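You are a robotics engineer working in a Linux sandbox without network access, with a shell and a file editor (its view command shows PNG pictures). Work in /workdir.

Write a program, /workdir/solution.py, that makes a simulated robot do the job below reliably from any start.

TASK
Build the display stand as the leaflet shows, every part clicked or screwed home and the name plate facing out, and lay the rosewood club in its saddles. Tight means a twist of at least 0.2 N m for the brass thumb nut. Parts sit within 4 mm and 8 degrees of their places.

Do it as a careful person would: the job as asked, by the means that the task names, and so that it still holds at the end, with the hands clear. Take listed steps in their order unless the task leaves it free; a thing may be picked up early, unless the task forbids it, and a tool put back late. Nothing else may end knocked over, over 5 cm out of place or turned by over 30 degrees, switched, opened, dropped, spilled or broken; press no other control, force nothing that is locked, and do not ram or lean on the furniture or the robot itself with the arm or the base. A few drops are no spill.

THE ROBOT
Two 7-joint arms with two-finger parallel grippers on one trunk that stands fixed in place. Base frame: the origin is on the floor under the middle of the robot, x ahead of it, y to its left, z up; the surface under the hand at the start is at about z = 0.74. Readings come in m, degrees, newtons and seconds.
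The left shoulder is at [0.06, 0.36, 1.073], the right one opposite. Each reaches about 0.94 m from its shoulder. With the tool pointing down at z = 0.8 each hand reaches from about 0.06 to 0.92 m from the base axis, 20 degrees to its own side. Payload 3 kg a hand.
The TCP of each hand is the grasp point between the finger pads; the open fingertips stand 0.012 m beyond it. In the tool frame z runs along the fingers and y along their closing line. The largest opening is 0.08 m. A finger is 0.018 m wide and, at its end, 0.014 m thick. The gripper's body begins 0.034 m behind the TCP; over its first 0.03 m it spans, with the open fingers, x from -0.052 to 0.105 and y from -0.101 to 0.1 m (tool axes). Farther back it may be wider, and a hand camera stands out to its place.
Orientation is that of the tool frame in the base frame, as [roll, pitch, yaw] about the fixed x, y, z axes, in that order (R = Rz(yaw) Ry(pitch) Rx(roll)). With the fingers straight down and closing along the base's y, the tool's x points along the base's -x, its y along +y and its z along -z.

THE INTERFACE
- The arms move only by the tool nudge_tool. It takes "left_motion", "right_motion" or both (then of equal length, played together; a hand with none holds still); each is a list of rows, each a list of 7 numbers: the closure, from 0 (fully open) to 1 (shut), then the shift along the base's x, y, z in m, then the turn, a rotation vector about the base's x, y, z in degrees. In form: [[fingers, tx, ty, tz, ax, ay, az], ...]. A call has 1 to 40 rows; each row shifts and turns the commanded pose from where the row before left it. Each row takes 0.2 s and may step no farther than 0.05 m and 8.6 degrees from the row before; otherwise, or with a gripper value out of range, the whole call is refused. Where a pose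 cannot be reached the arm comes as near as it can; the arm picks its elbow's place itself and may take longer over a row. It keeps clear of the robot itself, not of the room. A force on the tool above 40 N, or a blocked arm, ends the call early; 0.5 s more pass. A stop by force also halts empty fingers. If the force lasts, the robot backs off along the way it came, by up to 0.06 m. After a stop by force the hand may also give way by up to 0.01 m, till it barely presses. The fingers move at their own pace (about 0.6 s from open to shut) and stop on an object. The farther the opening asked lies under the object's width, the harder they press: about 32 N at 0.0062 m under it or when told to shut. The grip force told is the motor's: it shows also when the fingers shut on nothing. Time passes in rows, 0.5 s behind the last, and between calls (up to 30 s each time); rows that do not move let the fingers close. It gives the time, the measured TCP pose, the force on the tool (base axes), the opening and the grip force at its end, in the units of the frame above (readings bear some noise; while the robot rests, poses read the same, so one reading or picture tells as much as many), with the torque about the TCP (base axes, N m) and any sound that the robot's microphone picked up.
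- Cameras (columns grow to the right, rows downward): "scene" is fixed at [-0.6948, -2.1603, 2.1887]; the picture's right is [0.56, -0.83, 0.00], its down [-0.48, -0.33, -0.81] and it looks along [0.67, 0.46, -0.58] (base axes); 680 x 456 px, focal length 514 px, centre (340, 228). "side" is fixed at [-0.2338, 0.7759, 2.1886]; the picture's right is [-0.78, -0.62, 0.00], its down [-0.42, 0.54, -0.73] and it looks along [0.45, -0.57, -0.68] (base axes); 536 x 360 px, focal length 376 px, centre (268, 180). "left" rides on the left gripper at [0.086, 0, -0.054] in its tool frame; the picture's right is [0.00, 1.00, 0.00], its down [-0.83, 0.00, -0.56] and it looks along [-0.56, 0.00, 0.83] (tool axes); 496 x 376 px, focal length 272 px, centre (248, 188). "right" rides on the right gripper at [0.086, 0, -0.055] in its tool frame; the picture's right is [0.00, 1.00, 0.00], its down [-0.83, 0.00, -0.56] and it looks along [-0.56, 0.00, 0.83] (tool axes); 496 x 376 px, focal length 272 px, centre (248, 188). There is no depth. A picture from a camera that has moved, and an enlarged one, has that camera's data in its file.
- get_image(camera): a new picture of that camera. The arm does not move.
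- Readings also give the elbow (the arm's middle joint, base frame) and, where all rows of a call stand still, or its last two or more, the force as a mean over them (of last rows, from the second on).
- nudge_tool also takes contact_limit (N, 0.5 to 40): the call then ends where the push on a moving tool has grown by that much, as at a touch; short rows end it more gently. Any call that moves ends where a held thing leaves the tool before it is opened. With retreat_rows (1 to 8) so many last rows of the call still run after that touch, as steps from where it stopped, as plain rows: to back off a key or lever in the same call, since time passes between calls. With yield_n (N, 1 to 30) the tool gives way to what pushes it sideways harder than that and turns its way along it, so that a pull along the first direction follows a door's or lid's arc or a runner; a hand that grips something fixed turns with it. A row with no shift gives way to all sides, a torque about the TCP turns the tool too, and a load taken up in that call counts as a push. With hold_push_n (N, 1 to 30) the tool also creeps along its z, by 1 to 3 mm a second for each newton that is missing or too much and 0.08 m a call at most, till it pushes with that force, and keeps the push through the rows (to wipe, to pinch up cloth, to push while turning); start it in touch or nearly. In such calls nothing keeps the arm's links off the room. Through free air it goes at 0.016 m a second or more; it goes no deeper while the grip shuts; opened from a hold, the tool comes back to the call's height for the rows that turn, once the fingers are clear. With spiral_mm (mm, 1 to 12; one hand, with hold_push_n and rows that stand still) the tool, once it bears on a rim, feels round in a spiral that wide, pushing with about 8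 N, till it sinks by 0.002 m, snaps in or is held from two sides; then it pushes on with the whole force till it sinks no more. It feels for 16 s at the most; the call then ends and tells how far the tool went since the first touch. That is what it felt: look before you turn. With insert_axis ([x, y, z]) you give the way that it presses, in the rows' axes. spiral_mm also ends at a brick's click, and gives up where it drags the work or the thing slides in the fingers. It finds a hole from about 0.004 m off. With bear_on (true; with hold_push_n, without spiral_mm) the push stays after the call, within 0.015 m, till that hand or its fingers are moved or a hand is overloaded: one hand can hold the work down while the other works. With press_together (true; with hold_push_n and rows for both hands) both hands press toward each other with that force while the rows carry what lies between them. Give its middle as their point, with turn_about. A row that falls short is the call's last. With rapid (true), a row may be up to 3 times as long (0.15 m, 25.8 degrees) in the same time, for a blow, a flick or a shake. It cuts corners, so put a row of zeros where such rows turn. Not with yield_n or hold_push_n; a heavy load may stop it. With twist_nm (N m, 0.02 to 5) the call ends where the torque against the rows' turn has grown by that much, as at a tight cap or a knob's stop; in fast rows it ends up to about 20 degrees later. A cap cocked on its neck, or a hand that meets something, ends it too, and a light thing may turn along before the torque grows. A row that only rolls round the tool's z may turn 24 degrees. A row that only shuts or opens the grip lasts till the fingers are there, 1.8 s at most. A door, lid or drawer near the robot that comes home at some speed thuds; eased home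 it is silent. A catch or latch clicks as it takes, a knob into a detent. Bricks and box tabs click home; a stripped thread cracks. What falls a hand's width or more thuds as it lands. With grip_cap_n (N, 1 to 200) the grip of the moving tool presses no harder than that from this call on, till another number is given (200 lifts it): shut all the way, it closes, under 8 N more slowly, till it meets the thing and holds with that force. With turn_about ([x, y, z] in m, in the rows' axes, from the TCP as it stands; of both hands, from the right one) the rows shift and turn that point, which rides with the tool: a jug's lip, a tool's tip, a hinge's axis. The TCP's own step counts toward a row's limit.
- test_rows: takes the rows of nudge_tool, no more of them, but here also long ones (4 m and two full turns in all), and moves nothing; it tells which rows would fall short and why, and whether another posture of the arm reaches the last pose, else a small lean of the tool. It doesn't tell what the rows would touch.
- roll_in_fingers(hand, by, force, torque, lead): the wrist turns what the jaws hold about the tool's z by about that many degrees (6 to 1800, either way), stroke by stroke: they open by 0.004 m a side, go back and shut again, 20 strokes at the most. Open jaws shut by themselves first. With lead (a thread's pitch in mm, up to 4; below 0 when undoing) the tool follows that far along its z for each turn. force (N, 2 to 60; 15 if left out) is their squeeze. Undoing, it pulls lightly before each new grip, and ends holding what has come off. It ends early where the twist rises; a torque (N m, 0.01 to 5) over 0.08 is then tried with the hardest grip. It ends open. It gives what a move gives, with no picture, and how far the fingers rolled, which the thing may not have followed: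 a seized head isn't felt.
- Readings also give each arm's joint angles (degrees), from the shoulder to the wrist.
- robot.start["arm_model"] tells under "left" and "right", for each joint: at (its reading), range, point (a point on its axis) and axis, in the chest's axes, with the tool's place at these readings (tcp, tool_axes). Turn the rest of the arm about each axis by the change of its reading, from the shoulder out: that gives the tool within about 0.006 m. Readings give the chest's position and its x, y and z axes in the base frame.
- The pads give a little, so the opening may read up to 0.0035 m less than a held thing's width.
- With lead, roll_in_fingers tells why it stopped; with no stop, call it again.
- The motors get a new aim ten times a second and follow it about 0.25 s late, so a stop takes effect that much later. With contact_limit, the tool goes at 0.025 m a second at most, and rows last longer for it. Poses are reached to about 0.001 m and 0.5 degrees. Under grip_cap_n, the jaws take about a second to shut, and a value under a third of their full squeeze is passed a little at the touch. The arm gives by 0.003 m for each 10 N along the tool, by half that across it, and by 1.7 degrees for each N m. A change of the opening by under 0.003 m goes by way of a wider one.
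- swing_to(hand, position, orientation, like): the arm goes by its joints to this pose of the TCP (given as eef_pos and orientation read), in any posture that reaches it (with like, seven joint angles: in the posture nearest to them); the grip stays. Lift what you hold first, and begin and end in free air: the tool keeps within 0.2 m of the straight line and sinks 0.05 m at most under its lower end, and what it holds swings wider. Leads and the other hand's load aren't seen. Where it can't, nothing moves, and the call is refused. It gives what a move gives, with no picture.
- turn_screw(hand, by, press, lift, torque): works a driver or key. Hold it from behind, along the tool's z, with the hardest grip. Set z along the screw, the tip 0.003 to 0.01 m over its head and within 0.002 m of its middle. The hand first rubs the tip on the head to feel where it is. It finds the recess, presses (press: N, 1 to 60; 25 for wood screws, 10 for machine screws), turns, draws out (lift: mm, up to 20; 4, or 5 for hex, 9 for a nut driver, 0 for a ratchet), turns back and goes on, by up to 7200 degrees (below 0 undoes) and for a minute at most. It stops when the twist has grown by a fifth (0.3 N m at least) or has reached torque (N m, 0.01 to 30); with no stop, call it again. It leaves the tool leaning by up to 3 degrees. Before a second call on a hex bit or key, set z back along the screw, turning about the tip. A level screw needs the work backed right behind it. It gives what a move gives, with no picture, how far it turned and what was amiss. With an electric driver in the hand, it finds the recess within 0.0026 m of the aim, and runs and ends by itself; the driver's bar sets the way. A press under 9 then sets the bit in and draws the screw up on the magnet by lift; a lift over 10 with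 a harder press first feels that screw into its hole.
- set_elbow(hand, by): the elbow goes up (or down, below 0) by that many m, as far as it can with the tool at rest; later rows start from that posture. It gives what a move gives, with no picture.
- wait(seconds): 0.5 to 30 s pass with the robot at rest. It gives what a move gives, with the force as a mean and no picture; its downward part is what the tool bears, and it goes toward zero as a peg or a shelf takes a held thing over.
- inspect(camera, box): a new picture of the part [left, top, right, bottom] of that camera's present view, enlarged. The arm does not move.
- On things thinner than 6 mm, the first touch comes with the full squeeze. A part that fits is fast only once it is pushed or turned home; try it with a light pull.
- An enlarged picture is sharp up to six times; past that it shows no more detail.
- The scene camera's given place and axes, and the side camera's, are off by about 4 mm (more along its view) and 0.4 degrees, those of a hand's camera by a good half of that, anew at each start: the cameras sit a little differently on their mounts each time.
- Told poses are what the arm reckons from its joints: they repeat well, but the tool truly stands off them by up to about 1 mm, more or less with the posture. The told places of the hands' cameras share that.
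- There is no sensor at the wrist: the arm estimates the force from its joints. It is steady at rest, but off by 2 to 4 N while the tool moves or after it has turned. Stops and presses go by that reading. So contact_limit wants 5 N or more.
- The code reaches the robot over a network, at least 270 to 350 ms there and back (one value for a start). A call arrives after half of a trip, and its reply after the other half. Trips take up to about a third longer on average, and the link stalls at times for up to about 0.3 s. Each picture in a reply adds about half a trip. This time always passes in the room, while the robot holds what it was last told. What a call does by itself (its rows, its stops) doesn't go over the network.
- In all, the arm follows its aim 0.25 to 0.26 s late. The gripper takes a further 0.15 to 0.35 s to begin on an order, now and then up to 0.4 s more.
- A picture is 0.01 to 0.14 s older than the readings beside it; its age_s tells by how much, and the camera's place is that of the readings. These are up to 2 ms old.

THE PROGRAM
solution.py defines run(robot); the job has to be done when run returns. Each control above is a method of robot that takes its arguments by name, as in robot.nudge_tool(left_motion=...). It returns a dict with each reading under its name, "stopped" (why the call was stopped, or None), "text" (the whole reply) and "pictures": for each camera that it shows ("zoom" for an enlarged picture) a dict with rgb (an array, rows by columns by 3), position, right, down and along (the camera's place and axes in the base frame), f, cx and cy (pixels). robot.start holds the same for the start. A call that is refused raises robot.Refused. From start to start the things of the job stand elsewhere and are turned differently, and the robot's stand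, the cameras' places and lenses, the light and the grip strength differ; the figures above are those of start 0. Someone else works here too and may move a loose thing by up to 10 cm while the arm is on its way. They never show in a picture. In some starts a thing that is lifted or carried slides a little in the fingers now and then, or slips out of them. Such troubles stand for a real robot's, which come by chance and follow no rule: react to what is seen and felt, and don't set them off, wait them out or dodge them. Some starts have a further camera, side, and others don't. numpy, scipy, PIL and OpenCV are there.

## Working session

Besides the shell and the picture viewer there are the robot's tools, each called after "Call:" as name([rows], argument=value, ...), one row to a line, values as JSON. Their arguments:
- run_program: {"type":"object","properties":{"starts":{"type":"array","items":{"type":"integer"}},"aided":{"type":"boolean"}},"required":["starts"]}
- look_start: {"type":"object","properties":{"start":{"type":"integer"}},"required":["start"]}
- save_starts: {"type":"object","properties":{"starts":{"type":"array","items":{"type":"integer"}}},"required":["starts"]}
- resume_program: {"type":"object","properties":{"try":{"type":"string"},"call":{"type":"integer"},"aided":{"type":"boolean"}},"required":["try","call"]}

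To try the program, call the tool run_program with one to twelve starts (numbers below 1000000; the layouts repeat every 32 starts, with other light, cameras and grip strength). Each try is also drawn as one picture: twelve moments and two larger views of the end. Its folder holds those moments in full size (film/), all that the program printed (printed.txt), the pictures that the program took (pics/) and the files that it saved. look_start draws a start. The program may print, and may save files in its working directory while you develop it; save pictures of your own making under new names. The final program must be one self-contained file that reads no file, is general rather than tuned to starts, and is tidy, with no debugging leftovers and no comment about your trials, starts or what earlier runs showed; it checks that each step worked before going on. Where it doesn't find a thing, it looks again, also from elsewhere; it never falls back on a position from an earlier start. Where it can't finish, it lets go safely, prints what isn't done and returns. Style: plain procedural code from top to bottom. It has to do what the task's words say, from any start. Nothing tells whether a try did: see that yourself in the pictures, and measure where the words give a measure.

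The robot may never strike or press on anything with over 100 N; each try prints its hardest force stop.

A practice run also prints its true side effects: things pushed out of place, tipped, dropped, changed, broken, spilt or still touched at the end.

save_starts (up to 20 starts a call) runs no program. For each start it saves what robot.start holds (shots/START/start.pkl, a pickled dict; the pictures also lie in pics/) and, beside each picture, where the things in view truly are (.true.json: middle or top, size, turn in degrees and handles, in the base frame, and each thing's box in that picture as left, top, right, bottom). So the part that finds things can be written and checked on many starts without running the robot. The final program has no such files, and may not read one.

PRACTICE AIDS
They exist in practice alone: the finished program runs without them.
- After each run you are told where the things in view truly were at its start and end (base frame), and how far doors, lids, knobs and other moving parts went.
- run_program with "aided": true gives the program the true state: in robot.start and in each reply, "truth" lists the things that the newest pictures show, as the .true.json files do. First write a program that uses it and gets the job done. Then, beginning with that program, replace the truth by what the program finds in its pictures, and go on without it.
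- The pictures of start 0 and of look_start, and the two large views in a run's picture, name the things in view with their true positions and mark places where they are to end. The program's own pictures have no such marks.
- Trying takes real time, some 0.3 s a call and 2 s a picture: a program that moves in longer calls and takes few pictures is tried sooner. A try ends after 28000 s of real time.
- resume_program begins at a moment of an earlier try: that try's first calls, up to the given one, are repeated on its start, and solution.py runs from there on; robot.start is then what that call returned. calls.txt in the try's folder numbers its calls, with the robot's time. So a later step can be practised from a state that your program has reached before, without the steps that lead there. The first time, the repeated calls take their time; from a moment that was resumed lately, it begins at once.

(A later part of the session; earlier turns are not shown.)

```bash
cd /workdir && cat src/f_planning.py
```

```text
# ---------------------------------------------------------------- planning grips and ways

# Boxes round a finger (from its pad outward) and round the rest of the hand: two corners and a spacing, in mm.
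FINGER_BOXES = [((-9, 0, -8), (9, 14.5, 12), 4), ((-10, 7, -20), (10, 22, -8), 6), ((-12, 8, -34), (12, 29, -20), 6)]
BODY_BOXES = [((-32, -101, -70), (32, 101, -34), 9), ((-52, -18, -70), (105, 18, -34), 9),
              ((-55, -100, -130), (105, 100, -100), 30), ((-60, -60, -300), (60, 60, -130), 40)]
FINGER, HAND_BODY = (np.vstack([skin(*box) for box in boxes]) for boxes in (FINGER_BOXES, BODY_BOXES))
SLACK = 0.009  # how much wider than a part the fingers open
DETOUR = 0.4  # the cost of setting a part down on the way


def other_hand(hand):
    return HANDS[1 - HANDS.index(hand)]


def finger_points(gap):
    finger = FINGER + (0, gap / 2, 0)
    return np.vstack([finger, finger * (1, -1, 1)])


def hand_points(gap):
    return np.vstack([finger_points(gap), HAND_BODY])


def hand_as_thing(pose, gap):
    boxes = [np.array(box[:2]) for box in BODY_BOXES]
    boxes += [(np.array(box[:2]) + (0, gap / 2 / MM, 0)) * (1, side, 1) for box in FINGER_BOXES for side in (-1, 1)]
    solids = [np.r_[box.mean(0), np.ptp(box, axis=0) / 2, 0, 0] * MM for box in boxes]
    return dict(kind='hand', model=shape([np.zeros((0, 13))], solids, None, None, 360), pose=pose)


def room_for(points, obstacles):
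    """1 where the points have room all round, though they may be just above a floor; 0 where they touch."""
    sunk = min(distance_from(obstacles, points, 0.001).min(), points[:, 2].min() - cell['table'])
    return min((sunk + 0.002) / 0.001, distance_from(obstacles, points + 0.006 * UP, 0.006).min() / 0.006)


def raised(pose):
    """The pose from which the empty hand passes over all but the leaflet."""
    standing = [thing for thing in cell['things'] if thing['kind'] != 'leaflet' and 'held' not in thing]
    ceiling = max([corners(thing)[:, 2].max() for thing in standing] + [cell['table'] + 0.08])
    lowest = carry_points(pose, hand_points(0.04))[:, 2].min()
    return shifted(pose, max(ceiling + 0.018 - lowest, 0) * UP)


def make_grip(pose, width, cost):
    """A grip: the tool's pose in the part's frame, the part's width there (given in mm), and how awkward it is."""
    return dict(pose=pose, width=width * MM, cost=cost)


def clears_palm(model, grip):
    return distance_to(model['solids'], carry_points(grip['pose'], HAND_BODY[HAND_BODY[:, 2] > -0.05])).min() > 0.003


def grips(part):
    """The ways to hold a part so that it can be put in its seat, plain ones first."""
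    model, found = part['model'], []
    tilts = [(pitch, 0) for pitch in range(-50, 51, 10)]
    tilts += list(itertools.product((-20, 0, 20), (-16, -8, 8, 16))) if part['kind'] == 'club' else []
    for (rank, handle), (yaw, width), (pitch, roll) in itertools.product(
            enumerate(model['handles']), model['widths'].items(), tilts):
        pose = tool_pose(np.array(handle) * MM, yaw, pitch, roll)
        tips = carry_points(pose, finger_points(width * MM + SLACK))
        pose = shifted(pose, (pose[2, 3] - 0.012 - tips[:, 2].min()) * UP)
        found.append(make_grip(pose, width, (pitch / 42) ** 2 + (roll / 25) ** 2 + 0.06 * rank))
    return sorted((grip for grip in found if clears_palm(model, grip)), key=lambda grip: grip['cost'])


def was_refused(hand, place):
    return any(hand == other and apart(place, pose) < 0.006 and np.linalg.norm(turn_between(place, pose)) < 8
               for other, pose in cell['refused'])


def best_stance(hand, grip, pose, period, obstacles):
    """Of the turns that leave a part at this pose the same, the one that suits the grip best, with its rating."""
    options = []
    for spin in range(0, 360, period or 15):
        turned = pose @ frame(rotation=turn('z', spin))
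        place = turned @ grip['pose']
        ease = min(1.6 - 3 * abs(place[2, 1]), (-place[2, 2] - 0.1) / 0.3)
        if ease > 0 and reach_margin(hand, place) > 0 and not was_refused(hand, place):
            options.append((min(ease, arm_ease(hand, place)), turned))
    best = 0, None
    for ease, turned in sorted(options, key=lambda option: -option[0]):
        if ease > best[0]:
            place = turned @ grip['pose']
            room = room_for(carry_points(place, hand_points(grip['width'] + SLACK)), obstacles)
            rating = min(ease, room, arm_ease(hand, raised(place)) if room > best[0] else 0)
            best = max(best, (rating, turned), key=lambda entry: entry[0])
    return best


def obstacles_for(part, pose):
    return [thing for thing in others_than(part) if distance_from([thing], pose[None, :3, 3], 0.3)[0] < 0.27]


def stances(part, pose, choice, period, only=None):
    """For each hand and each of the grips that can hold the part at this pose: the cost, and the pose turned to suit."""
    obstacles, found = obstacles_for(part, pose), {}
    for (number, grip), hand in itertools.product(enumerate(choice), HANDS):
        if only is None or (hand, number) in only:
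            rating, turned = best_stance(hand, grip, pose, period, obstacles)
            if rating > 0:
                found[hand, number] = dict(cost=2 * (1 - rating) ** 2 + grip['cost'] / 2, pose=turned, grip=grip)
    return found


def best_move(part, sources, targets):
    """A plan: the part, the hand and its grip, the part's poses before and after, and how it is to rest meanwhile."""
    plans = [dict(part=part, hand=key[0], grip=sources[key]['grip'], source=sources[key]['pose'], rest=np.eye(3),
                  target=targets[key]['pose'], cost=sources[key]['cost'] + targets[key]['cost'])
             for key in sources if key in targets]
    return min(plans, key=lambda plan: plan['cost'], default=dict(cost=np.inf))


def free_spots(part, count, rest):
    """Poses on the bare table where the part, turned by rest and any yaw, could wait; those in easy reach first."""
    low, high = cell['table top'][:, 0].min(0), cell['table top'][:, 0].max(0)
    places = spots(*(np.arange(a, b, 7) for a, b in zip(low / MM, high / MM)), (cell['table'] / MM + 6,))
    from_edge = np.array([from_table_edge(place) for place in places])
    reach = [np.linalg.norm(places[:, :2] - cell['shoulder'][hand][:2], axis=1) for hand in HANDS]
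    merit = np.minimum(distance_from(others_than(part), places, 0.07), 1.3 * from_edge)
    merit -= np.maximum(np.maximum(*reach) - 0.72, 0) / 3 + np.maximum(0.36 - np.minimum(*reach), 0) / 3
    body, resting = body_points(part['model'], 8), at_rest(part['model'], rest)
    for _ in range(count):
        place = places[merit.argmax()]
        merit[np.linalg.norm(places - place, axis=1) < 0.05] = -np.inf
        for yaw in range(0, 360 if lean(resting) > 1 else part['model']['period'] or 1, 45):
            pose = frame((*place[:2], cell['table']), turn('z', yaw)) @ resting
            points = carry_points(pose, body)
            if distance_from(others_than(part), points).min() > 0.008 and min(map(from_table_edge, points[::3])) > 0.004:
                yield pose


def resting_places(part, hand, grip, rest, least):
    """The free spots at which the hand can put the part down with at least this rating."""
    period = 360 if lean(frame(rotation=rest)) > 1 else part['model']['period']
    for spot in free_spots(part, 16, rest):
        rating, pose = best_stance(hand, grip, spot, period, obstacles_for(part, spot))
        if rating > least:
            yield pose


def choose_plan(parts, seat):
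    """The best way to bring one of the parts to the seat, or else to a spot from where it can go there."""
    best = dict(cost=np.inf)
    for part in parts:
        choice, period = grips(part), part['model']['period']
        sources, targets = stances(part, part['pose'], choice, period), stances(part, seat, choice, period)
        for target in targets.values():
            target['cost'] += target['grip']['cost'] + 3 * (part['kind'] == 'nut' and target['grip']['cost'] > 0)
        best = min(best, dict(best_move(part, sources, targets), aim='seat'), key=lambda plan: plan['cost'])
        least = sum(min((stance['cost'] for stance in end.values()), default=np.inf) for end in (sources, targets))
        for spot in free_spots(part, 14, np.eye(3)):
            if best['cost'] <= least + DETOUR + 0.1:
                break
            between = stances(part, spot, choice, period, sources.keys() | targets.keys())
            first = best_move(part, sources, between)
            cost = first['cost'] + DETOUR + best_move(part, between, targets)['cost']
            best = min(best, dict(first, aim='table', cost=cost), key=lambda plan: plan['cost'])
    return best if best['cost'] < np.inf else None


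def loose_grips(part):
    """Grips from all sides for a part that has fallen over, or lies too close to something."""
    model, upward, found = part['model'], part['pose'][2, :3], []
    level = heading(upward) if model['lathe'] else 0
    yaws = dict.fromkeys(range(0, 180, 30), model['widths'][0]) if model['lathe'] else model['widths']
    clamps = [(turn('z', level + yaw)[:, 1], width) for yaw, width in yaws.items() if yaw < 180]
    thickness = np.ptp(model['bounds'][:, 2]) / MM
    if thickness < 45:
        clamps.append((UP, thickness))
    for (across, width), waist in itertools.product(clamps, model['waists']):
        if abs(across @ upward) > 0.45:
            continue
        down = unit(across * (across @ upward) - upward)
        for side, pitch, back in itertools.product((-1, 1), range(-60, 61, 10), (0, 4, 8)):
            rotation = np.transpose([np.cross(side * across, down), side * across, down]) @ turn('y', pitch)
            pose = frame((waist - back * rotation[:, 2]) * MM, rotation)
            found.append(make_grip(pose, width, (pitch / 60) ** 2 + (back / 14) ** 2))
    return [grip for grip in found if clears_palm(model, grip)]


def toppling_plans(part, hand, grip):
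    """Ways to turn the part about the fingers' closing line and put it down so that it falls back on its foot."""
    across, points = grip['pose'][:3, 1], carry_points(grip['pose'], hand_points(grip['width'] + SLACK))
    for residual in range(-part['model']['steady'], part['model']['steady'] + 1, 10) if abs(across[2]) < 0.1 else ():
        rest = Rotation.from_rotvec(across * residual, degrees=True).as_matrix()
        place = at_rest(part['model'], rest)
        if carry_points(place, points)[:, 2].min() > 0.001 and (place @ grip['pose'])[2, 2] < -0.25:
            yield dict(rest=rest, cost=(residual / 40) ** 2 + 1 + (place @ grip['pose'])[2, 2])


def taking_grips(part, grip):
    """The grips by which the other hand can take the part from this one, to stand it upright."""
    giver = hand_as_thing(grip['pose'], grip['width'] + SLACK)
    for other in grips(part):
        for spin in range(0, 360, part['model']['period'] or 30) if other['cost'] < 0.6 else ():
            pose = frame(rotation=turn('z', spin)) @ other['pose']
            if pose[:3, 2] @ grip['pose'][:3, 2] < 0.1:
                points = carry_points(pose, hand_points(other['width'] + SLACK))
                if all(distance_from([giver], points - back * pose[:3, 2], 0.01).min() > 0.004 for back in (0, 0.015)):
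                    yield dict(other, pose=pose)


def meeting_pose(part, giver, given, taken):
    """A pose of the part in the air before the robot at which both hands hold it with ease, or None."""
    between = unit(taken['pose'][:3, 2] - given['pose'][:3, 2])
    aligned = Rotation.align_vectors([(0, SIDE[giver], 0)], [between])[0].as_matrix()
    best = 0.4, None
    for angle in range(0, 360, 15):
        rotation = turn('y', angle) @ aligned
        pose = frame((0.42, 0, cell['table'] + 0.3) - rotation @ part['model']['bounds'].mean(0), rotation)
        tools = [(giver, pose @ given['pose']), (other_hand(giver), pose @ taken['pose'])]
        if not any(was_refused(*entry) for entry in tools):
            rating = min(min(arm_ease(hand, place), 0.8) - place[2, 2] for hand, place in tools)
            best = max(best, (rating, pose), key=lambda entry: entry[0])
    return best[1]


def righting_plan(part):
    """A way to stand a fallen part up: by turning the wrist, or with the other hand, or first to move it clear."""
    found = stances(part, part['pose'], loose_grips(part), 360)
    picks = [dict(stance, part=part, hand=hand, source=part['pose'], rest=part['pose'][:3, :3], aim='table')
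             for (hand, _), stance in sorted(found.items(), key=lambda entry: entry[1]['cost'])]
    topples = [dict(pick, rest=plan['rest'], cost=pick['cost'] + plan['cost'])
               for pick in picks for plan in toppling_plans(part, pick['hand'], pick['grip'])]
    for plan in sorted(topples, key=lambda plan: plan['cost'])[:12]:
        for target in resting_places(part, plan['hand'], plan['grip'], plan['rest'], 0.5):
            return dict(plan, target=target)
    for pick in picks[:150] if lean(part['pose']) > 60 else ():
        for taken in itertools.islice(taking_grips(part, pick['grip']), 6):
            target = meeting_pose(part, pick['hand'], pick['grip'], taken)
            if target is not None:
                return dict(pick, aim='other hand', target=target, taken=taken)
    for pick in picks[:12]:
        for target in resting_places(part, pick['hand'], pick['grip'], pick['rest'], 0.3):
            return dict(pick, target=target)
    return None


def route(hand, start, goal):
    """The poses by which the empty hand goes up and across to above goal, round the leaflet and its shoulder."""
    ends = raised(start), raised(goal)
    first, last = (np.r_[pose[:3, 3], tool_angles(hand, pose)] for pose in ends)
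    points, leaflets = hand_points(WIDEST)[::5], things_of('leaflet')
    best = -np.inf, None
    for share, radius in [(0.5, None), *itertools.product((0.5, 0.2, 0.8), (0.55, 0.45, 0.38))]:
        via = first + (last - first) * share
        if radius:
            via[:2] = cell['shoulder'][hand][:2] + radius * unit(via[:2] - cell['shoulder'][hand][:2])
        stops = np.vstack([np.linspace(first, via, 7), np.linspace(via, last, 7)])
        path = [tool_pose(stop[:3], *stop[3:]) for stop in stops]
        rating = min(min(arm_ease(hand, pose) + 0.3, distance_from(leaflets, carry_points(pose, points)).min() / 0.03)
                     for pose in path)
        if rating > best[0] + 0.05:
            best = rating, [path[7]] if radius else []
        if rating > 0.95:
            break
    return [ends[0], *best[1], ends[1]]


def map_cells(points):
    """The column and row of the height map under each of the points."""
    return np.clip((points[..., :2] + (0.2, 1.2)) / 0.004, 0, (399, 599)).astype(np.int32)


def height_map(things):
    """For cells of 4 mm: the top of the tallest of the things within 12 mm, or else a little over the table."""
    heights = np.full((600, 400), cell['table'] + 0.006, np.float32)
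    boxes = [carry_points(thing['pose'], solid[:3] + FOOTPRINT * (solid[3:6] + solid[7]))
             for thing in things for solid in thing['model']['solids']]
    for box in sorted(boxes, key=lambda box: box[:, 2].max()):
        cv2.fillConvexPoly(heights, cv2.convexHull(map_cells(box)), float(box[:, 2].max()))
    return cv2.dilate(heights, cv2.getStructuringElement(cv2.MORPH_ELLIPSE, (7, 7)))


def low_route(hand, start, goal, part, grip):
    """The poses by which a part is carried to above goal: just over what is in the way, and off the table's edge."""
    heights, load = height_map(others_than(part)), carry_points(inverse(grip['pose']), body_points(part['model'], 9))
    points, arms = np.vstack([load, hand_points(grip['width'])[::3]]), np.linalg.norm(load, axis=1)
    margins = 0.012 + 0.08 * np.r_[arms, np.zeros(len(points) - len(load))]
    first, last = (np.r_[pose[:3, 3], tool_angles(hand, pose)] for pose in (start, goal))
    across, options = unit(np.cross(UP, (last - first)[:3])), []
    for share, aside in [(0.5, 0), *itertools.product((0.2, 0.5, 0.8), (-0.18, -0.12, -0.06, 0.06, 0.12, 0.18))]:
        via, stops = first + (last - first) * share + np.r_[aside * across, 0, 0, 0], [first]
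        for begin, end in (first, via), (via, last):
            sweep = np.radians(np.linalg.norm((end - begin)[3:])) * max(arms.max(), 0.1)
            stops += list(np.linspace(begin, end, int((np.linalg.norm((end - begin)[:2]) + sweep) / 0.012) + 2)[1:])
        path = [tool_pose((*stop[:2], 0), *stop[3:]) for stop in stops]
        placed = np.array([carry_points(pose, points) for pose in path])
        columns, rows = np.moveaxis(map_cells(placed), -1, 0)
        levels = (heights[rows, columns] + margins - placed[..., 2]).max(1)
        levels[[0, -1]] = np.maximum(levels[[0, -1]], (first[2], last[2]))
        steps = np.arange(len(path))
        levels = (levels - 0.01 * np.maximum(np.abs(steps - steps[:, None]) - 1, 0)).max(1)
        path = [shifted(pose, level * UP) for pose, level in zip(path, levels)]
        fall = levels + placed[:, :len(load), 2].min(1) - cell['table']
        brink = np.exp(-np.array([max(from_table_edge(stop), 0) for stop in stops]) / 0.06)
        strain = sum(max(0.5 - arm_ease(hand, pose), 0) ** 2 for pose in path[::3])
        options.append((fall @ (1 + 5 * brink) + 20 * strain, path))
    return min(options, key=lambda option: option[0])[1]


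def vantage_poses(place, size):
    """A hand, and poses from which its camera sees a thing of this size at a place from three different sides."""
    options = {hand: [] for hand in HANDS}
    for yaw, (back, pitch) in itertools.product(range(0, 360, 20), ((-0.04, -20), (0.03, 5), (0.08, 15), (0.14, 30))):
        away = np.array([-back, 0, 0.11]) * max(1, size / 0.17)
        pose = raised(tool_pose(place + turn('z', yaw) @ away, yaw, pitch))
        eye = carry_points(pose, cell['mount']['left'][:3, 3])
        sight_line = np.linspace(place + 0.015 * UP, eye, 30)[2:]
        if (distance_from(cell['things'], sight_line, 0.001).min() > 0
                and distance_from(things_of('leaflet'), carry_points(pose, hand_points(WIDEST)[::3])).min() > 0.02):
            for hand in HANDS:
                if arm_ease(hand, pose) > 0.8:
                    options[hand].append((pose, unit(eye - place)))
    hand = max(HANDS, key=lambda hand: len(options[hand]))
    trios = itertools.combinations(options[hand][::len(options[hand]) // 30 + 1], min(3, len(options[hand])))
    best = max(trios, key=lambda trio: min((-a[1] @ b[1] for a, b in itertools.combinations(trio, 2)), default=0)
               - 1.5 * sum(abs(ray[2] - 0.8) for _, ray in trio))
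    return hand, sorted((pose for pose, _ in best), key=lambda pose: tool_angles(hand, pose)[0])
```

```bash
cd /workdir && cat src/g_looking.py src/dev_tools.py
```

```text
# ---------------------------------------------------------------- getting about, and looking

FIXTURES = ['plinth', 'leaflet', 'brass tray', 'pillar tray']
NEAR_ROWS = (0.42, -22), (0.56, -15)


def park(hand):
    """Takes an arm out of the other's way, and brings its elbow back on top."""
    rest = tool_pose((0.36, 0.6 * SIDE[hand], 1.02), 0)
    if apart(tool(hand), rest) > 0.02:
        move(hand, *route(hand, tool(hand), rest), pace=0.049, settle=0)
    if np.abs(reading(hand, 'joint angles')[[2, 4]]).max() > 25 or apart(tool(hand), rest) > 0.02:
        try:
            command('swing_to', hand=hand, position=rest[:3, 3].tolist(), orientation=[180, 0, 180],
                    like=[-39, -15, 0, 140, 0, 55, -39])
        except cell['robot'].Refused:
            print('    refused swing')  # DEV
            move(hand, rest)


def travel(hand, goal):
    """Takes the empty hand to above the goal."""
    park(other_hand(hand))
    return move(hand, *route(hand, tool(hand), goal))


def lookouts(rows):
    """The hands and poses from which the table is surveyed, for rows of x and pitch."""
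    return [(hand, tool_pose((x, y * SIDE[hand], cell['table'] + 0.23), 0, pitch)) for hand in HANDS
            for number, (x, pitch) in enumerate(rows) for y in (0.54, 0.32, 0.1)[::1 - 2 * (number % 2)]]


def tour(stops):
    views = []
    for hand, pose in stops:
        ask_gap(hand, WIDEST)
        travel(hand, pose)
        views.append(dict(take_view(hand), stop=(hand, pose)))
    return views


def find_plinth(views):
    """Finds the table's outline and the plinth in the views, or else in further ones; tells whether it has."""
    for rows in ((0.62, 0),), ((0.5, -5), (0.62, -15)), None:
        cell['table top'] = find_table_top(views)
        if search(views, ['plinth']):
            cell['stand'] = things_of('plinth')[0]
            return True
        if rows:
            views += tour(lookouts(rows))
    return False


def survey():
    """Sets up both cameras and finds all things of the job; tells whether the plinth was among them."""
    for hand in HANDS:
        park(hand)
    cell['overview'] = views = []
    for hand in HANDS:
        stops = [stop for stop in lookouts(NEAR_ROWS) if stop[0] == hand]
        for _, pose in stops[1:4]:
            travel(hand, pose)
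            if calibrate(hand) > 0.8:
                break
        views += tour(stops)
    if not find_plinth(views):
        return False
    views += tour(lookouts([(min(cell['stand']['pose'][0, 3] + 0.11, 0.76), -5)])[::-1])
    cell['table top'] = find_table_top(views)
    search(views, FIXTURES[1:] + [kind for kind, _, _ in STEPS])
    cell['table'] += np.median([min(thing['pose'][2, 3] - cell['table'] - np.array(thing['model']['floors']) * MM, key=abs)
                                for thing in cell['things']])
    for thing in cell['things']:
        set_on_floor(thing)
    report()  # DEV
    return True


def survey_again():
    """Goes round the lookouts once more, and takes note where a large thing has been moved; gives the views."""
    views = tour(sorted((view['stop'] for view in cell['overview']), key=lambda stop: stop[0]))
    for kind in FIXTURES + ['club']:
        known = [thing for thing in things_of(kind) if 'held' not in thing]
        rest, cell['things'] = cell['things'], others_than(*known)
        found = search(views, [kind]) if known or kind in FIXTURES else []
        cell['things'] = rest + found * (not known)
        for thing, fresh in zip(known, found):
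            print('    again', kind, (fresh['pose'] - thing['pose'])[:3, 3] * 1e3, fresh['note'][:2])  # DEV
            if kind == 'plinth' and thing['pose'][:3, 0] @ fresh['pose'][:3, 0] < 0:
                fresh['pose'] = fresh['pose'] @ frame(rotation=turn('z', 180))
            if apart(thing['pose'], fresh['pose']) > 0.004 or abs(turn_between(thing['pose'], fresh['pose'])[2]) > 1:
                thing['pose'] = fresh['pose']
                set_on_floor(thing)
    return views


def examine(kind, place, guess=None):
    """Looks at a place from three sides, and takes in a part of this kind that lies there; gives it or None."""
    model, views = SHAPES[kind], []
    place = np.r_[place[:2], cell['table'] + floors_at(place, cell['things'], 0)[0] * MM + 0.01]
    hand, poses = vantage_poses(place, span(model))
    for pose in poses:
        ask_gap(hand, WIDEST)
        travel(hand, pose)
        around = place + FOOTPRINT * (span(model) * 0.6 + 0.025) * (1, 1, 0.4)
        views.append(take_view(hand, around))
        if kind == 'club' and guess is not None:
            views += [take_view(hand, carry_points(guess, end[:3]) + 0.05 * FOOTPRINT) for end in model['solids'][[0, -1]]]
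    part = recognise(kind, views, place, guess) if views else None
    print('! examine', kind, place[:2], part and (part['pose'][:3, 3], round(lean(part['pose']))))  # DEV
    if part:
        part['examined'] = True
        cell['things'].append(part)
    return part


def look_for(kind):
    """Surveys the table for a part that has gone astray, and examines the likely places; tells whether it is found."""
    views = survey_again()
    changed, seen = changed_places(cell['overview'], views, 8), []
    for more in None, ((0.36, -10), (0.66, 10)):
        views += tour(lookouts(more)) if more else []
        rated = upright_things(table_chart(views, cell_size_for(kind)), views, kind, 8)
        rated = sorted((entry for entry in rated if not overlaps(entry[1], cell['things'], 0.3)), key=lambda entry: -entry[0])
        likely = [middle(thing) for rating, thing in rated if rating > 0.6]
        for place in likely + changed + [middle(thing) for _, thing in rated[:4]]:
            if all(np.linalg.norm((place - other)[:2]) > 0.015 for other in seen):
                seen.append(place)
                if examine(kind, place):
                    return True
    return False


def find_again(part, place, guess=None):
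    """Gives up what is known of a part's pose and looks for it, first at this place."""
    cell['things'] = others_than(part)
    found = examine(part['kind'], place, guess)
    if not found:
        look_for(part['kind'])
    return found


def still_there(hand, part):
    """Takes a close picture of a part at rest and corrects its pose; tells whether it is in the picture."""
    model, views = part['model'], [take_view(hand, corners(part, 0.012))]
    doubt, nudges = (4, 4, 0.3, 0.01, 0.01, spin_doubt(model)), nudges_for(model)
    if lean(part['pose']) > 1 or part['kind'] == 'club':
        doubt, nudges = (1, 1, 1, 0.5, 0.5, spin_doubt(model) / 4), []
    pose, share = fit(part, views, others_than(part), doubt, (5, 3, 1.5, 1), nudges)
    note('look', part, pose, share, share, views)  # DEV
    if share > 0.45:
        part['pose'] = pose
    return share > (0.2 if 'faint' in part else 0.45)


def sight_stand(views):
    """Corrects the pose of the stand; tells whether it is in the pictures."""
    stand = cell['stand']
    if edge_count(stand, views, others_than(stand)) < 150:
        return True
    level = frame((*stand['pose'][:2, 3], cell['table'] + 0.024), turn('z', heading(stand['pose'][:3, 0])))
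    doubt, reaches = (5, 5, 0.7, 0.2, 0.2, 1.5), (7, 4, 2.5, 1.5, 1)
    pose, share = fit(dict(stand, pose=level), views, others_than(stand), doubt, reaches)
    note('stand', stand, pose, share, share, views)  # DEV
    if share > 0.3:
        stand['pose'] = pose
    return share > 0.3


def sight_held(part, view, hidden_behind=()):
    """Corrects the pose of a part in the fingers, where it may have slid down or swung about their closing line."""
    grasp, others, spin = tool(part['hand']), others_than(part) + list(hidden_behind), spin_doubt(part['model'])
    if part['kind'] == 'club':  # so near the camera that it fills the picture
        return
    pose, share = fit(part, [view], others, (2, 2, 0.7, 1, 1, min(spin, 1)), (4, 2.5, 1.5, 1, 0.7))
    slides = [inverse(part['pose']) @ shifted(grasp, -slide * MM * UP) @ frame(rotation=turn('y', swing)) @ part['held']
              for slide, swing in itertools.product((0, 3, 6, 9), (0, -6, 6, -12, 12))]
    slid, better = fit(part, [view], others, (2, 2, 2, 3, 3, min(spin, 3)), (3, 2, 1.2, 0.7), slides * (share < 0.7))
    if better > max(share + 0.12, 0.4):
        print('      SLID', part['kind'], round(share, 2), round(better, 2))  # DEV
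        pose, share = slid, better
    note('held', part, pose, share, share, [view])  # DEV
    if share > 0.25:
        part['pose'], part['held'] = pose, inverse(grasp) @ pose
import pickle, time
np.set_printoptions(suppress=True, linewidth=200, precision=4)
NAMES = {'walnut plinth': 'plinth', 'red leather panel': 'panel', 'wooden token': 'token', 'silver washer': 'washer', 'name plate': 'plate', 'rosewood club': 'club', 'brass thumb nut': 'nut', 'silver concho': 'concho'}
VERBOSE = [1]
import builtins, os
def print(*a, **k):
    if 'robot' not in cell: return builtins.print(*a, **k)
    with open('log.txt', 'a') as f: builtins.print(*a, file=f)
    t = str(a[0])
    if t.startswith(('Not done', 'The stand', '!')): builtins.print(*a)
def watch(T):
    seen = cell.setdefault('truth', [])
    for t in T:
        if 'yaw' in t and not any(o['name'] == t['name'] and np.abs(np.subtract(o['centre'], t['centre'])).max() < 0.003 and abs(o['tilt'] - t['tilt']) < 3 for o in seen):
            held = [p for p in cell['things'] if 'held' in p and p['kind'] == NAMES.get(t['name'], t['name'])]
            if cell['reading']['time_s'] > 100 and not held: print('        truth', t['name'], t['centre'], 'yaw', t['yaw'], 'tilt', t['tilt'])
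            seen.append(t)
class Spy:
    def __init__(self, robot): self.robot, self.start, self.Refused = robot, robot.start, robot.Refused; self.n = 0
    def __getattr__(self, name):
        def call(**k):
            self.n += 1
            r = getattr(self.robot, name)(**k)
            if r.get('truth') and r.get('pictures'): cell['last truth'] = r['truth']; watch(r['truth'])
            return r
        return call
real_run = run
def trace(name, arguments, reply):
    cell['calls'] = cell.get('calls', 0) + 1
    opts = {k: v for k, v in arguments.items() if 'motion' not in k}
    h = arguments.get('hand') or ('left' if 'left_motion' in arguments else 'right')
    known = ('eef_pos', 'orientation', 'ft_force', 'mean force', 'wrist_torque', 'finger_gap', 'grasp_force', 'joint angles', 'elbow', 'chest position', 'chest axes', 'time_s', 'truth', 'stops so far', 'head pan, tilt')
    extra = [l for l in reply['text'].split('\n') if l.strip() and not l.split(':')[0].endswith(known) and 'joints allow' not in l]
    extra = ' '.join(extra).replace('the force on the tool changed by as much as was asked', 'TOUCH').replace("; the commanded pose now lies on the row's line, as far along as the tool got", '').replace('; the commanded pose is now the measured one', '')
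    if VERBOSE[0] > 1 or (VERBOSE[0] and (extra or reply['stopped']) and 'twist_nm' not in opts):
        print('   ', f"#{cell['robot'].n}", round(reply['time_s'], 1), time.strftime('%M:%S'), name[:5], h[0], ' '.join(f'{k[:6]}={np.round(v, 3) if k != "hand" else ""}' for k, v in opts.items()), (reading(h, 'eef_pos') * 1e3).round(1), 'F', reading(h, 'ft_force'), 'gap', round(reply[h + '_finger_gap'] * 1e3, 1), '|', extra[:330])
def truth_things(T):
    out = []
    for t in T:
        kind = NAMES.get(t['name'], t['name'])
        if kind not in SHAPES: continue
        z = t['foot_top_z'][0]
        if kind == 'plinth': z += 0.024
        if kind == 'club': z = t['centre'][2] - 0.034
        if kind in SHAPES: out.append(dict(kind=kind, model=SHAPES[kind], pose=frame([*t['centre'][:2], z], turn('z', t['yaw'])), tilt=t['tilt']))
    return out
def shot(h, name, box=None):
    r = cell['robot'].get_image(camera=h) if box is None else cell['robot'].inspect(camera=h, box=box)
    pic = list(r['pictures'].values())[0]
    pic['tool'] = tool(h); pic['gap'] = float(reading(h, 'finger_gap')); pic['truth'] = r.get('truth'); pic['hand'] = h
    cv2.imwrite(name + '.png', pic['rgb'][:, :, ::-1]); pickle.dump(pic, open(name + '.pkl', 'wb'))
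    return r
NOMINAL = frame((0.0857, 0, -0.0548), np.array([(0, 1, 0), (-0.8269, 0, -0.5623), (-0.5623, 0, 0.8269)]).T)
def keep(view, picture, hand):
    cell['shots'] = n = cell.get('shots', 0) + 1
    view['n'] = n
    pickle.dump(dict(rgb=picture['rgb'], f=picture['f'], cx=picture['cx'], cy=picture['cy'], tool=view['tool'], gap=float(reading(hand, 'finger_gap')), hand=hand, mount=cell['mount'][hand], truth=cell.get('last truth')), open(f'v{n:03d}.pkl', 'wb'))
def load_view(f):
    p = pickle.load(open(f, 'rb'))
    cell.setdefault('mount', {h: NOMINAL for h in HANDS})
    if 'mount' in p: cell['mount'][p['hand']] = p['mount']
    v = make_view(p['hand'], p, p['tool'], p['gap']); v['rgb'] = p['rgb']; v['gap'] = p['gap']; v['hand'] = p['hand']; v['truth'] = p.get('truth')
    return v
def draw(view, items, sc=1.0, others=()):
    im = view['image'].clip(0, 255).astype(np.uint8)[:, :, ::-1].copy() if 'rgb' not in view else view['rgb'][:, :, ::-1].copy()
    im[~view['clear']] = im[~view['clear']] // 2 + np.array([0, 0, 60], np.uint8)
    im = cv2.resize(im, None, fx=sc, fy=sc, interpolation=cv2.INTER_CUBIC)
    for thing in items:
        P, T = visible_edges(thing, view, [o for o in others if o is not thing]); pose = thing['pose']
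        for u in project(view, carry_points(pose, P)):
            cv2.circle(im, (int((u[0] * sc - .5) * 16), int((u[1] * sc - .5) * 16)), 10, (0, 255, 0), -1, cv2.LINE_AA, 4)
    return im
def montage(ims, cols, name='m.png'):
    ims = list(ims) + [ims[0] * 0] * (-len(ims) % cols)
    cv2.imwrite(name, np.vstack([np.hstack(ims[i:i + cols]) for i in range(0, len(ims), cols)]))
def report():
    print('table', cell['table'], 'top', cell['table top'][:, 0].min(0), cell['table top'][:, 0].max(0))
    for t in cell['things']: print('   ', t['kind'], (t['pose'][:3, 3] * 1e3).round(1), round(heading(t['pose'][:3, 0]), 1), t.get('note', ())[:2])
def note(what, thing, pose, share, rating, views):
    d = inverse(thing['pose']) @ pose
    print(f"      {what} {thing['kind']} v{views[-1].get('n')} share {share:.2f} rating {rating:.2f} moved", (d[:3, 3] * 1e3).round(1), Rotation.from_matrix(d[:3, :3]).as_rotvec(degrees=True).round(1))
    pickle.dump(dict(what=what, thing=thing, pose=pose, share=share, views=[v.get('n') for v in views], others=[o for o in cell['things'] if o['kind'] != thing['kind'] or apart(o['pose'], thing['pose']) > 0.02], table=cell['table']), open(f"n{views[-1].get('n'):03d}_{what}.pkl", 'wb'))

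def snapshot(tag=''):
    n = cell['robot'].n
    state = {k: v for k, v in cell.items() if k not in ('robot', 'rated', 'overview', 'fits', 'fresh')}
    state['overview'] = [(v['n'], v['stop']) for v in cell['overview']]; state['home'] = cell.get('home', os.getcwd())
    state['overview'] = [(v.get('file', os.path.abspath(f"v{v['n']:03d}.pkl")), v['stop']) for v in cell['overview']]
    pickle.dump(state, open(f's{n:03d}.pkl', 'wb'))
    print('   snapshot', n, tag)
def restore(robot, folder, n):
    cell.update(pickle.load(open(f'/workdir/runs/{folder}/s{n:03d}.pkl', 'rb')))
    cell.update(robot=Spy(robot), reading=robot.start); cell['robot'].n = n
    mounts = dict(cell['mount']); views = []
    for f, stop in cell['overview']:
        if not f.startswith('/workdir'): f = f'/workdir/runs/{folder}/' + os.path.basename(f)
        views.append(dict(load_view(f), stop=stop, file=f, n=0))
    cell['overview'] = views; cell['mount'] = mounts
    for t in cell['things']: t['model'] = SHAPES[t['kind']]; t.setdefault('fast', False)
    for kind, foot, _ in cell['done']: join_stand(kind, np.array(foot) * MM)

def judge(robot):
    T = []
    for cam in ('scene', 'side', 'left', 'right'):
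        try: r = robot.get_image(camera=cam)
        except robot.Refused: continue
        for t in r.get('truth') or []:
            if 'yaw' in t and not any(o['name'] == t['name'] and np.abs(np.subtract(o['centre'], t['centre'])).max() < 0.003 for o in T): T.append(t)
    P = [t for t in T if t['name'] == 'walnut plinth']
    if not P: return
    into = inverse(frame([*P[0]['centre'][:2], P[0]['foot_top_z'][0] + 0.024], turn('z', P[0]['yaw']))); out = []
    for kind, foot, _ in ALL_STEPS:
        want = np.array(foot) * MM + SHAPES[kind]['bounds'].mean(0)
        c = [(np.linalg.norm(carry_points(into, t['centre']) - want), t) for t in T if NAMES.get(t['name'], t['name']) == kind]
        if not c: out.append(kind + ' unseen'); continue
        d, t = min(c, key=lambda e: e[0]); per = SHAPES[kind]['period']
        spin = wrap(t['yaw'] - P[0]['yaw'], per) if per else 0
        if d > 0.0028 or t['tilt'] > 3 or abs(spin) > 3: out.append(f"{kind} off {((carry_points(into, t['centre']) - want) * 1e3).round(1)} tilt {t['tilt']} spin {spin}")
    print('! JUDGE', out)
ALL_STEPS = list(STEPS)
def run(robot):
    real_run(Spy(robot)); judge(robot)
```

```bash
cd /workdir && cat src/h_steps.py
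```

```text
# ---------------------------------------------------------------- handling the parts

LEAD = 0.0015 / 360  # how far a nut goes down its stud for each degree
TIGHT = 0.35  # the twist, in N m, by which a nut is felt to be tight


def holds(hand, width):
    return max(width - 0.007, 0.002) < finger_gap(hand) < width + 0.004


def clear_of(hand, part, pose):
    """The tool's pose, drawn back upward till the fingertips are just above the part."""
    away = unit(UP - pose[:3, 1] * pose[2, 1])
    tips = carry_points(pose, finger_points(finger_gap(hand)))[:, 2].min()
    top = min(corners(part)[:, 2].max(), pose[2, 3] + 0.025)
    return shifted(pose, max(top + 0.006 - tips, 0.012) * away)


def backed_off(pose, distance):
    return shifted(pose, -distance * pose[:3, 2])


def refuse(hand, place):
    cell['refused'].append((hand, place))
    return False


def can_carry_out(plan):
    """Tests the arms' whole ways, and bars the stance where one would fall short."""
    hand, grip = plan['hand'], plan['grip']
    source, target = plan['source'] @ grip['pose'], plan['target'] @ grip['pose']
    way = route(hand, tool(hand), source) + [source]
    if not can_follow(hand, way):
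        return refuse(hand, source)
    carry = low_route(hand, source, target, plan['part'], grip)
    if not can_follow(hand, way + carry[::len(carry) // 10 + 1] + [target]):
        return refuse(hand, target)
    if plan['aim'] != 'other hand':
        return True
    taker, place = other_hand(hand), plan['target'] @ plan['taken']['pose']
    return can_follow(taker, route(taker, tool(taker), backed_off(place, 0.14)) + [place]) or refuse(taker, place)


def workable_plan(parts, seat):
    for attempt in range(25):
        plans = itertools.chain([choose_plan(parts, seat)], map(righting_plan, parts))
        plan = next(filter(None, plans), None)
        if plan is None:
            return None
        park(other_hand(plan['hand']))
        if np.abs(reading(plan['hand'], 'joint angles')[2]) > 45 or attempt == 3 or plan['aim'] == 'other hand':
            park(plan['hand'])
        if can_carry_out(plan):
            return plan
    return None


def in_hand(part):
    """Tells whether the part is still held, and goes looking for it if it has slipped out."""
    if 'held' in part and not holds(part['hand'], part['width']):
        print('! SLIPPED', part['kind'], cell['robot'].n, tool(part['hand'])[:3, 3], finger_gap(part['hand']))  # DEV
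        del part['held']
        find_again(part, middle(part))
    return 'held' in part


def pick_up(plan):
    """Looks at the part from afar and from close by, and grips it; tells whether it is in the hand."""
    hand, part, grip = plan['hand'], plan['part'], plan['grip']
    spin, planned = inverse(part['pose']) @ plan['source'], plan['source'] @ grip['pose']
    ask_gap(hand, grip['width'] + SLACK)
    if not travel(hand, planned):
        return refuse(hand, planned)
    for close in (False, True):
        if not still_there(hand, part):
            found = find_again(part, middle(part), part['pose'])
            if found and 'examined' in part and apart(found['pose'], part['pose']) < 0.002:
                found['faint'] = True
            return False
        place = part['pose'] @ spin @ grip['pose']
        if apart(place, planned) > 0.005 or np.linalg.norm(turn_between(place, planned)) > 12:
            return False
        move(hand, place if close else clear_of(hand, part, place), pace=0.003 if close else 0.005, contact_limit=7)
    if apart(tool(hand), place) < 0.0025:
        set_gap(hand, 0)
    if not holds(hand, grip['width']):
        set_gap(hand, grip['width'] + SLACK)
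        move(hand, clear_of(hand, part, tool(hand)), pace=0.005)
        find_again(part, middle(part), part['pose'])
        return refuse(hand, planned)
    part.update(hand=hand, width=grip['width'], held=inverse(tool(hand)) @ part['pose'] @ spin)
    return True


def carry_to(plan, pose):
    """Carries the part to above a pose; tells whether it has come there."""
    hand, part = plan['hand'], plan['part']
    park(other_hand(hand))
    grip = dict(plan['grip'], pose=inverse(part['held']))
    way = low_route(hand, tool(hand), pose @ grip['pose'], part, grip)
    print('    carry', len(way), 'heights', [round((p[2, 3] - cell['table']) * 1e3) for p in way[::4]])  # DEV
    arrived = move(hand, way[0], pace=0.008, settle=0) and move(hand, *way[1:], pace=0.016)
    return in_hand(part) and arrived


def let_go(part):
    hand = part['hand']
    del part['held']
    set_gap(hand, part['width'] + SLACK)
    move(hand, clear_of(hand, part, tool(hand)), pace=0.008)


def lower(hand, goal):
    """Lowers the tool gently till it meets something; gives its height above the goal."""
    move(hand, shifted(goal, -0.004 * UP), pace=0.002, settle=0, contact_limit=6)
    return tool(hand)[2, 3] - goal[2, 3]


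def set_aside(plan):
    """Puts the part down on the table: where the plan has it wait, or else where there is room, or where it was."""
    hand, part = plan['hand'], plan['part']
    elsewhere = itertools.islice(resting_places(part, hand, plan['grip'], plan['rest'], 0.3), 0, 24, 6)
    for spot in itertools.chain([plan['target']] * (plan['aim'] == 'table'), elsewhere, [plan['source']]):
        if carry_to(plan, spot):
            sight_held(part, take_view(hand, corners(part, 0.012)))
            goal = spot @ inverse(part['held'])
            move(hand, shifted(goal, 0.01 * UP), pace=0.005, contact_limit=6)
            if lower(hand, goal) < 0.006 and in_hand(part):
                let_go(part)
                if lean(part['pose']) > 4:
                    find_again(part, middle(part))
                else:
                    part['pose'] = frame((*part['pose'][:2, 3], spot[2, 3]), turn('z', heading(part['pose'][:3, 0])))
        if not in_hand(part):
            return


def hand_over(plan):
    """Holds the part out to the other hand, which takes it by its top and stands it on the table."""
    giver, taker, part, grip = plan['hand'], other_hand(plan['hand']), plan['part'], plan['taken']
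    sight_held(part, take_view(giver, corners(part, 0.012)))
    if not carry_to(plan, plan['target']):
        return
    ask_gap(taker, grip['width'] + SLACK)
    arrived = move(taker, *route(taker, tool(taker), backed_off(part['pose'] @ grip['pose'], 0.14)))
    for distance in 0.08, 0.04, 0:
        arrived = arrived and holds(giver, part['width'])
        if arrived:
            fingers = hand_as_thing(tool(giver), finger_gap(giver))
            sight_held(part, take_view(taker, corners(part, 0.012)), [fingers])
            arrived = move(taker, backed_off(part['pose'] @ grip['pose'], distance), pace=0.005, contact_limit=7)
    if arrived and set_gap(taker, 0) and holds(taker, grip['width']):
        part.update(hand=taker, width=grip['width'], held=inverse(tool(taker)) @ part['pose'])
        plan.update(hand=taker, grip=grip, rest=np.eye(3))
    else:
        refuse(giver, plan['source'] @ plan['grip']['pose'])
    free = other_hand(plan['hand'])
    set_gap(free, max(finger_gap(free), cell['opening'][free]) + SLACK)
    move(free, backed_off(tool(free), 0.13), pace=0.01)


def turned_about(pose, point, degrees):
    return frame(point, turn('z', degrees)) @ frame(-point) @ pose


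def screw_tight(part, home):
    """Runs the nut down its stud, stroke by stroke, and on till it is tight; if that is at its home, it is fast."""
    hand, width = part['hand'], part['width']
    first, axis, obstacles = tool(hand), part['pose'][:3, 3], others_than(part)
    height, sunk, stops = part['pose'][2, 3] - home[2, 3], 0, 0

    def pose_at(angle, sink):
        return shifted(turned_about(first, axis, angle), -min(sink, height) * UP)

    def is_free(angle):
        pose = pose_at(angle, height)
        room = room_for(carry_points(pose, hand_points(width + SLACK)), obstacles)
        return arm_ease(hand, pose) > 0.5 * arm_ease(hand, first) and room > 0.3

    def stroke(end, step, lead, **options):
        start = turn_between(first, tool(hand))[2]
        angles = np.linspace(start, end, int(abs(end - start) / step) + 2)[1:]
        move(hand, *(pose_at(angle, sunk + (behind - angle) * lead) for angle in angles), settle=1, **options)

    ahead, behind = (way * max([0, *itertools.takewhile(lambda step: is_free(way * step), range(10, 101, 10))])
                     for way in (-1, 1))
    print('    strokes', ahead, behind, round(height * 1e3, 1))  # DEV
    if behind - ahead < 20:
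        refuse(hand, first)
        return
    stroke(behind, 7, 0)
    while stops < 6 and sunk < height + 0.003:
        free_run = (height - 0.002 - sunk) / LEAD
        end = max(ahead, behind - max(free_run, 45))
        if free_run > 45:
            stroke(end, 7, LEAD)
        else:
            stroke(end, 3, LEAD, twist_nm=TIGHT)
            if cell['reading']['stopped']:
                stroke(end, 3, LEAD)
                stops += 1
            else:
                stops = max(stops - 1, 0)
        sunk += (behind - end) * LEAD
        print('      stroke', round(behind - end), 'sum', round(sunk / LEAD), stops, reading(hand, 'wrist_torque')[2])  # DEV
        set_gap(hand, width + 0.007)
        stroke(behind, 7, 0)
        set_gap(hand, 0)
        if not holds(hand, width):
            return
    set_gap(hand, width + 0.007)
    views = [take_view(hand, corners(part, 0.012))]
    pose, share = fit(dict(part, pose=home), views, obstacles, (1, 1, 4, 0.01, 0.01, 0.01), (4, 2.5, 1.5, 1),
                      [frame(rise * MM * UP) for rise in (3, 6, 9)])
    note('screwed', dict(part, pose=home), pose, share, share, views)  # DEV
    part['fast'] = pose[2, 3] - home[2, 3] < 0.0025 if share > 0.3 else stops >= 6


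def push_home(part, goal):
    """Lowers the part into its seat, feels for the hole if it meets the rim, and presses; tells whether it is in."""
    hand, clicks, since = part['hand'], part['model']['clicks'], cell['clicks']
    height = lower(hand, goal)
    print('    lowered', ((tool(hand) - goal)[:3, 3] * 1e3).round(1))  # DEV
    if part['kind'] == 'club':
        return height < 0.007
    if height > 0.003:
        nudge(hand, still_rows(hand, 3), hold_push_n=8, spiral_mm=3, insert_axis=[0, 0, -1])
    for force in 14, 25:
        if tool(hand)[2, 3] - goal[2, 3] < 0.005 and holds(hand, part['width']):
            move(hand, shifted(tool(hand), -0.01 * UP), pace=0.002, settle=0, contact_limit=force)
        print('    pressed', ((tool(hand) - goal)[:3, 3] * 1e3).round(1))  # DEV
        height, part['fast'] = tool(hand)[2, 3] - goal[2, 3], clicks and cell['clicks'] > since
        if part['fast'] or (height < 0.0025 and not clicks):
            return True
    return height < 0.0015


def bring_home(plan, seat, depth):
    """Sights the held part over its seat (given in the stand's frame), and pushes it home or sets it on its thread."""
    hand, part, stand = plan['hand'], plan['part'], cell['stand']
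    if not carry_to(plan, stand['pose'] @ seat):
        return False
    view = take_view(hand)
    sight_held(part, view)
    if not sight_stand([view]):
        return False
    for _ in range(3):
        move(hand, shifted(stand['pose'] @ seat @ inverse(part['held']), (depth + 0.01) * UP), pace=0.008)
        if not in_hand(part):
            return False
        around = np.vstack([corners(part, 0.008), corners(dict(part, pose=stand['pose'] @ seat), 0.006)])
        views = [take_view(hand), take_view(hand, around)]
        sight_held(part, views[1])
        sight_stand(views)
        goal = stand['pose'] @ seat @ inverse(part['held'])
        move(hand, shifted(goal, (depth + 0.003) * UP), pace=0.003, contact_limit=8)
        if part['kind'] == 'nut':
            arrived = abs(lower(hand, shifted(goal, depth * UP))) < 0.0025
        else:
            arrived = push_home(part, goal)
        if arrived or not holds(hand, part['width']):
            return part['fast'] or in_hand(part)
        move(hand, shifted(tool(hand), 0.008 * UP), pace=0.004)
    return False


def shows_as_known(hand, part):
    views, spin = [take_view(hand, corners(part, 0.012))], min(3, spin_doubt(part['model']))
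    pose, share = fit(part, views, others_than(part), (3, 3, 2, 2, 2, spin), (5, 3, 1.5, 1))
    note('seated', part, pose, share, share, views)  # DEV
    return share > 0.4 and apart(pose, part['pose']) < 0.0025 and lean(pose) < 4


def is_seated(hand, part, seat):
    """Looks at a part that has been let go, from several sides if in doubt, and tells whether it sits in its seat."""
    in_place = sight_stand([take_view(hand)])
    if not in_place:
        survey_again()
    part['pose'] = home = cell['stand']['pose'] @ seat
    if not part['fast'] and not (in_place and part['kind'] not in ('nut', 'club') and shows_as_known(hand, part)):
        found = find_again(part, middle(part), home)
        if not found or part['kind'] == 'nut':
            return False
        error = inverse(home) @ found['pose']
        spun = abs(wrap(heading(error[:3, 0]), part['model']['period'])) if part['model']['period'] else 0
        if np.linalg.norm(middle(found) - middle(part)) > 0.0035 or max(lean(error), spun) > 7:
            return False
        part = found
    cell['things'] = others_than(part)
    return True


def join_stand(kind, foot):
    """From now on a part of this kind counts as a piece of the stand."""
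    stand, pieces = cell['stand']['model'], SHAPES[kind]
    edges, solids = (np.c_[rows[:, :3] + foot, rows[:, 3:]] for rows in (pieces['edges'], pieces['solids']))
    cell['stand']['model'] = shape([stand['edges'], edges], np.vstack([stand['solids'], solids]),
                                   stand['stuff'], stand['marks'], 360, floors=stand['floors'])


def mount(kind, foot, depth):
    """Carries out one step of the leaflet; tells whether the part is in its place."""
    cell['refused'] = []
    for _ in range(16):
        snapshot()  # DEV
        if not things_of(kind) and not look_for(kind):
            return False
        part = things_of(kind)[0]
        if kind in ('plate', 'club') and 'examined' not in part:
            find_again(part, middle(part), part['pose'])
            continue
        home = cell['stand']['pose'] @ frame(foot)
        threaded = [nut for nut in things_of(kind) if kind == 'nut' and np.hypot(*(nut['pose'] - home)[:2, 3]) < 0.005]
        plan = workable_plan(threaded or things_of(kind), home)
        if plan is None or (threaded and plan['aim'] != 'seat'):
            return False
        hand, part, seat = plan['hand'], plan['part'], inverse(cell['stand']['pose']) @ plan['target']
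        print('  plan', hand, plan['aim'], round(plan['cost'], 2), plan['source'][:3, 3], tool_angles(hand, plan['source'] @ plan['grip']['pose']).round(), plan['target'][:3, 3], tool_angles(hand, plan['target'] @ plan['grip']['pose']).round(), round(lean(plan['target'])))  # DEV
        if not pick_up(plan):
            continue
        if plan['aim'] == 'other hand':
            hand_over(plan)
        elif plan['aim'] == 'seat' and (threaded or bring_home(plan, seat, depth)):
            if kind == 'nut':
                screw_tight(part, cell['stand']['pose'] @ seat)
            let_go(part)
            if is_seated(hand, part, seat):
                return True
        if in_hand(part):
            set_aside(plan)
            if 'held' in part:
                return False
            if plan['aim'] == 'seat':
                survey_again()
    return False


def run(robot):
    chest = np.array(robot.start['chest position'])
    cell.update(robot=robot, reading=robot.start, things=[], done=[], refused=[], clicks=0, table=0.74, mount={}, lens={},
                opening=dict.fromkeys(HANDS, WIDEST), shoulder={hand: chest + (0.06, 0.36 * SIDE[hand], 0) for hand in HANDS})
    try:
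        if survey():
            build()
    except robot.Refused as refusal:
        print('The robot refused:', refusal)
    finish()


def build():
    for kind, foot, depth in STEPS[len(cell['done']):]:
        print('STEP', kind, foot, cell['reading']['time_s'], time.strftime('%H:%M:%S'))  # DEV
        if not mount(kind, np.array(foot) * MM, depth * MM):
            break
        join_stand(kind, np.array(foot) * MM)
        cell['done'].append((kind, foot, depth))


def finish():
    """Puts down what is still held, takes the hands clear and tells what isn't done."""
    for part in cell['things']:
        if 'held' in part:
            hand = part['hand']
            lower(hand, shifted(tool(hand), (cell['table'] - corners(part)[:, 2].min()) * UP))
            let_go(part)
    for hand in HANDS:
        park(hand)
    left = [kind for kind, _, _ in STEPS[len(cell['done']):]]
    print('Not done: ' + ', '.join(left) if left else 'The stand is built and the club is on it.')
```

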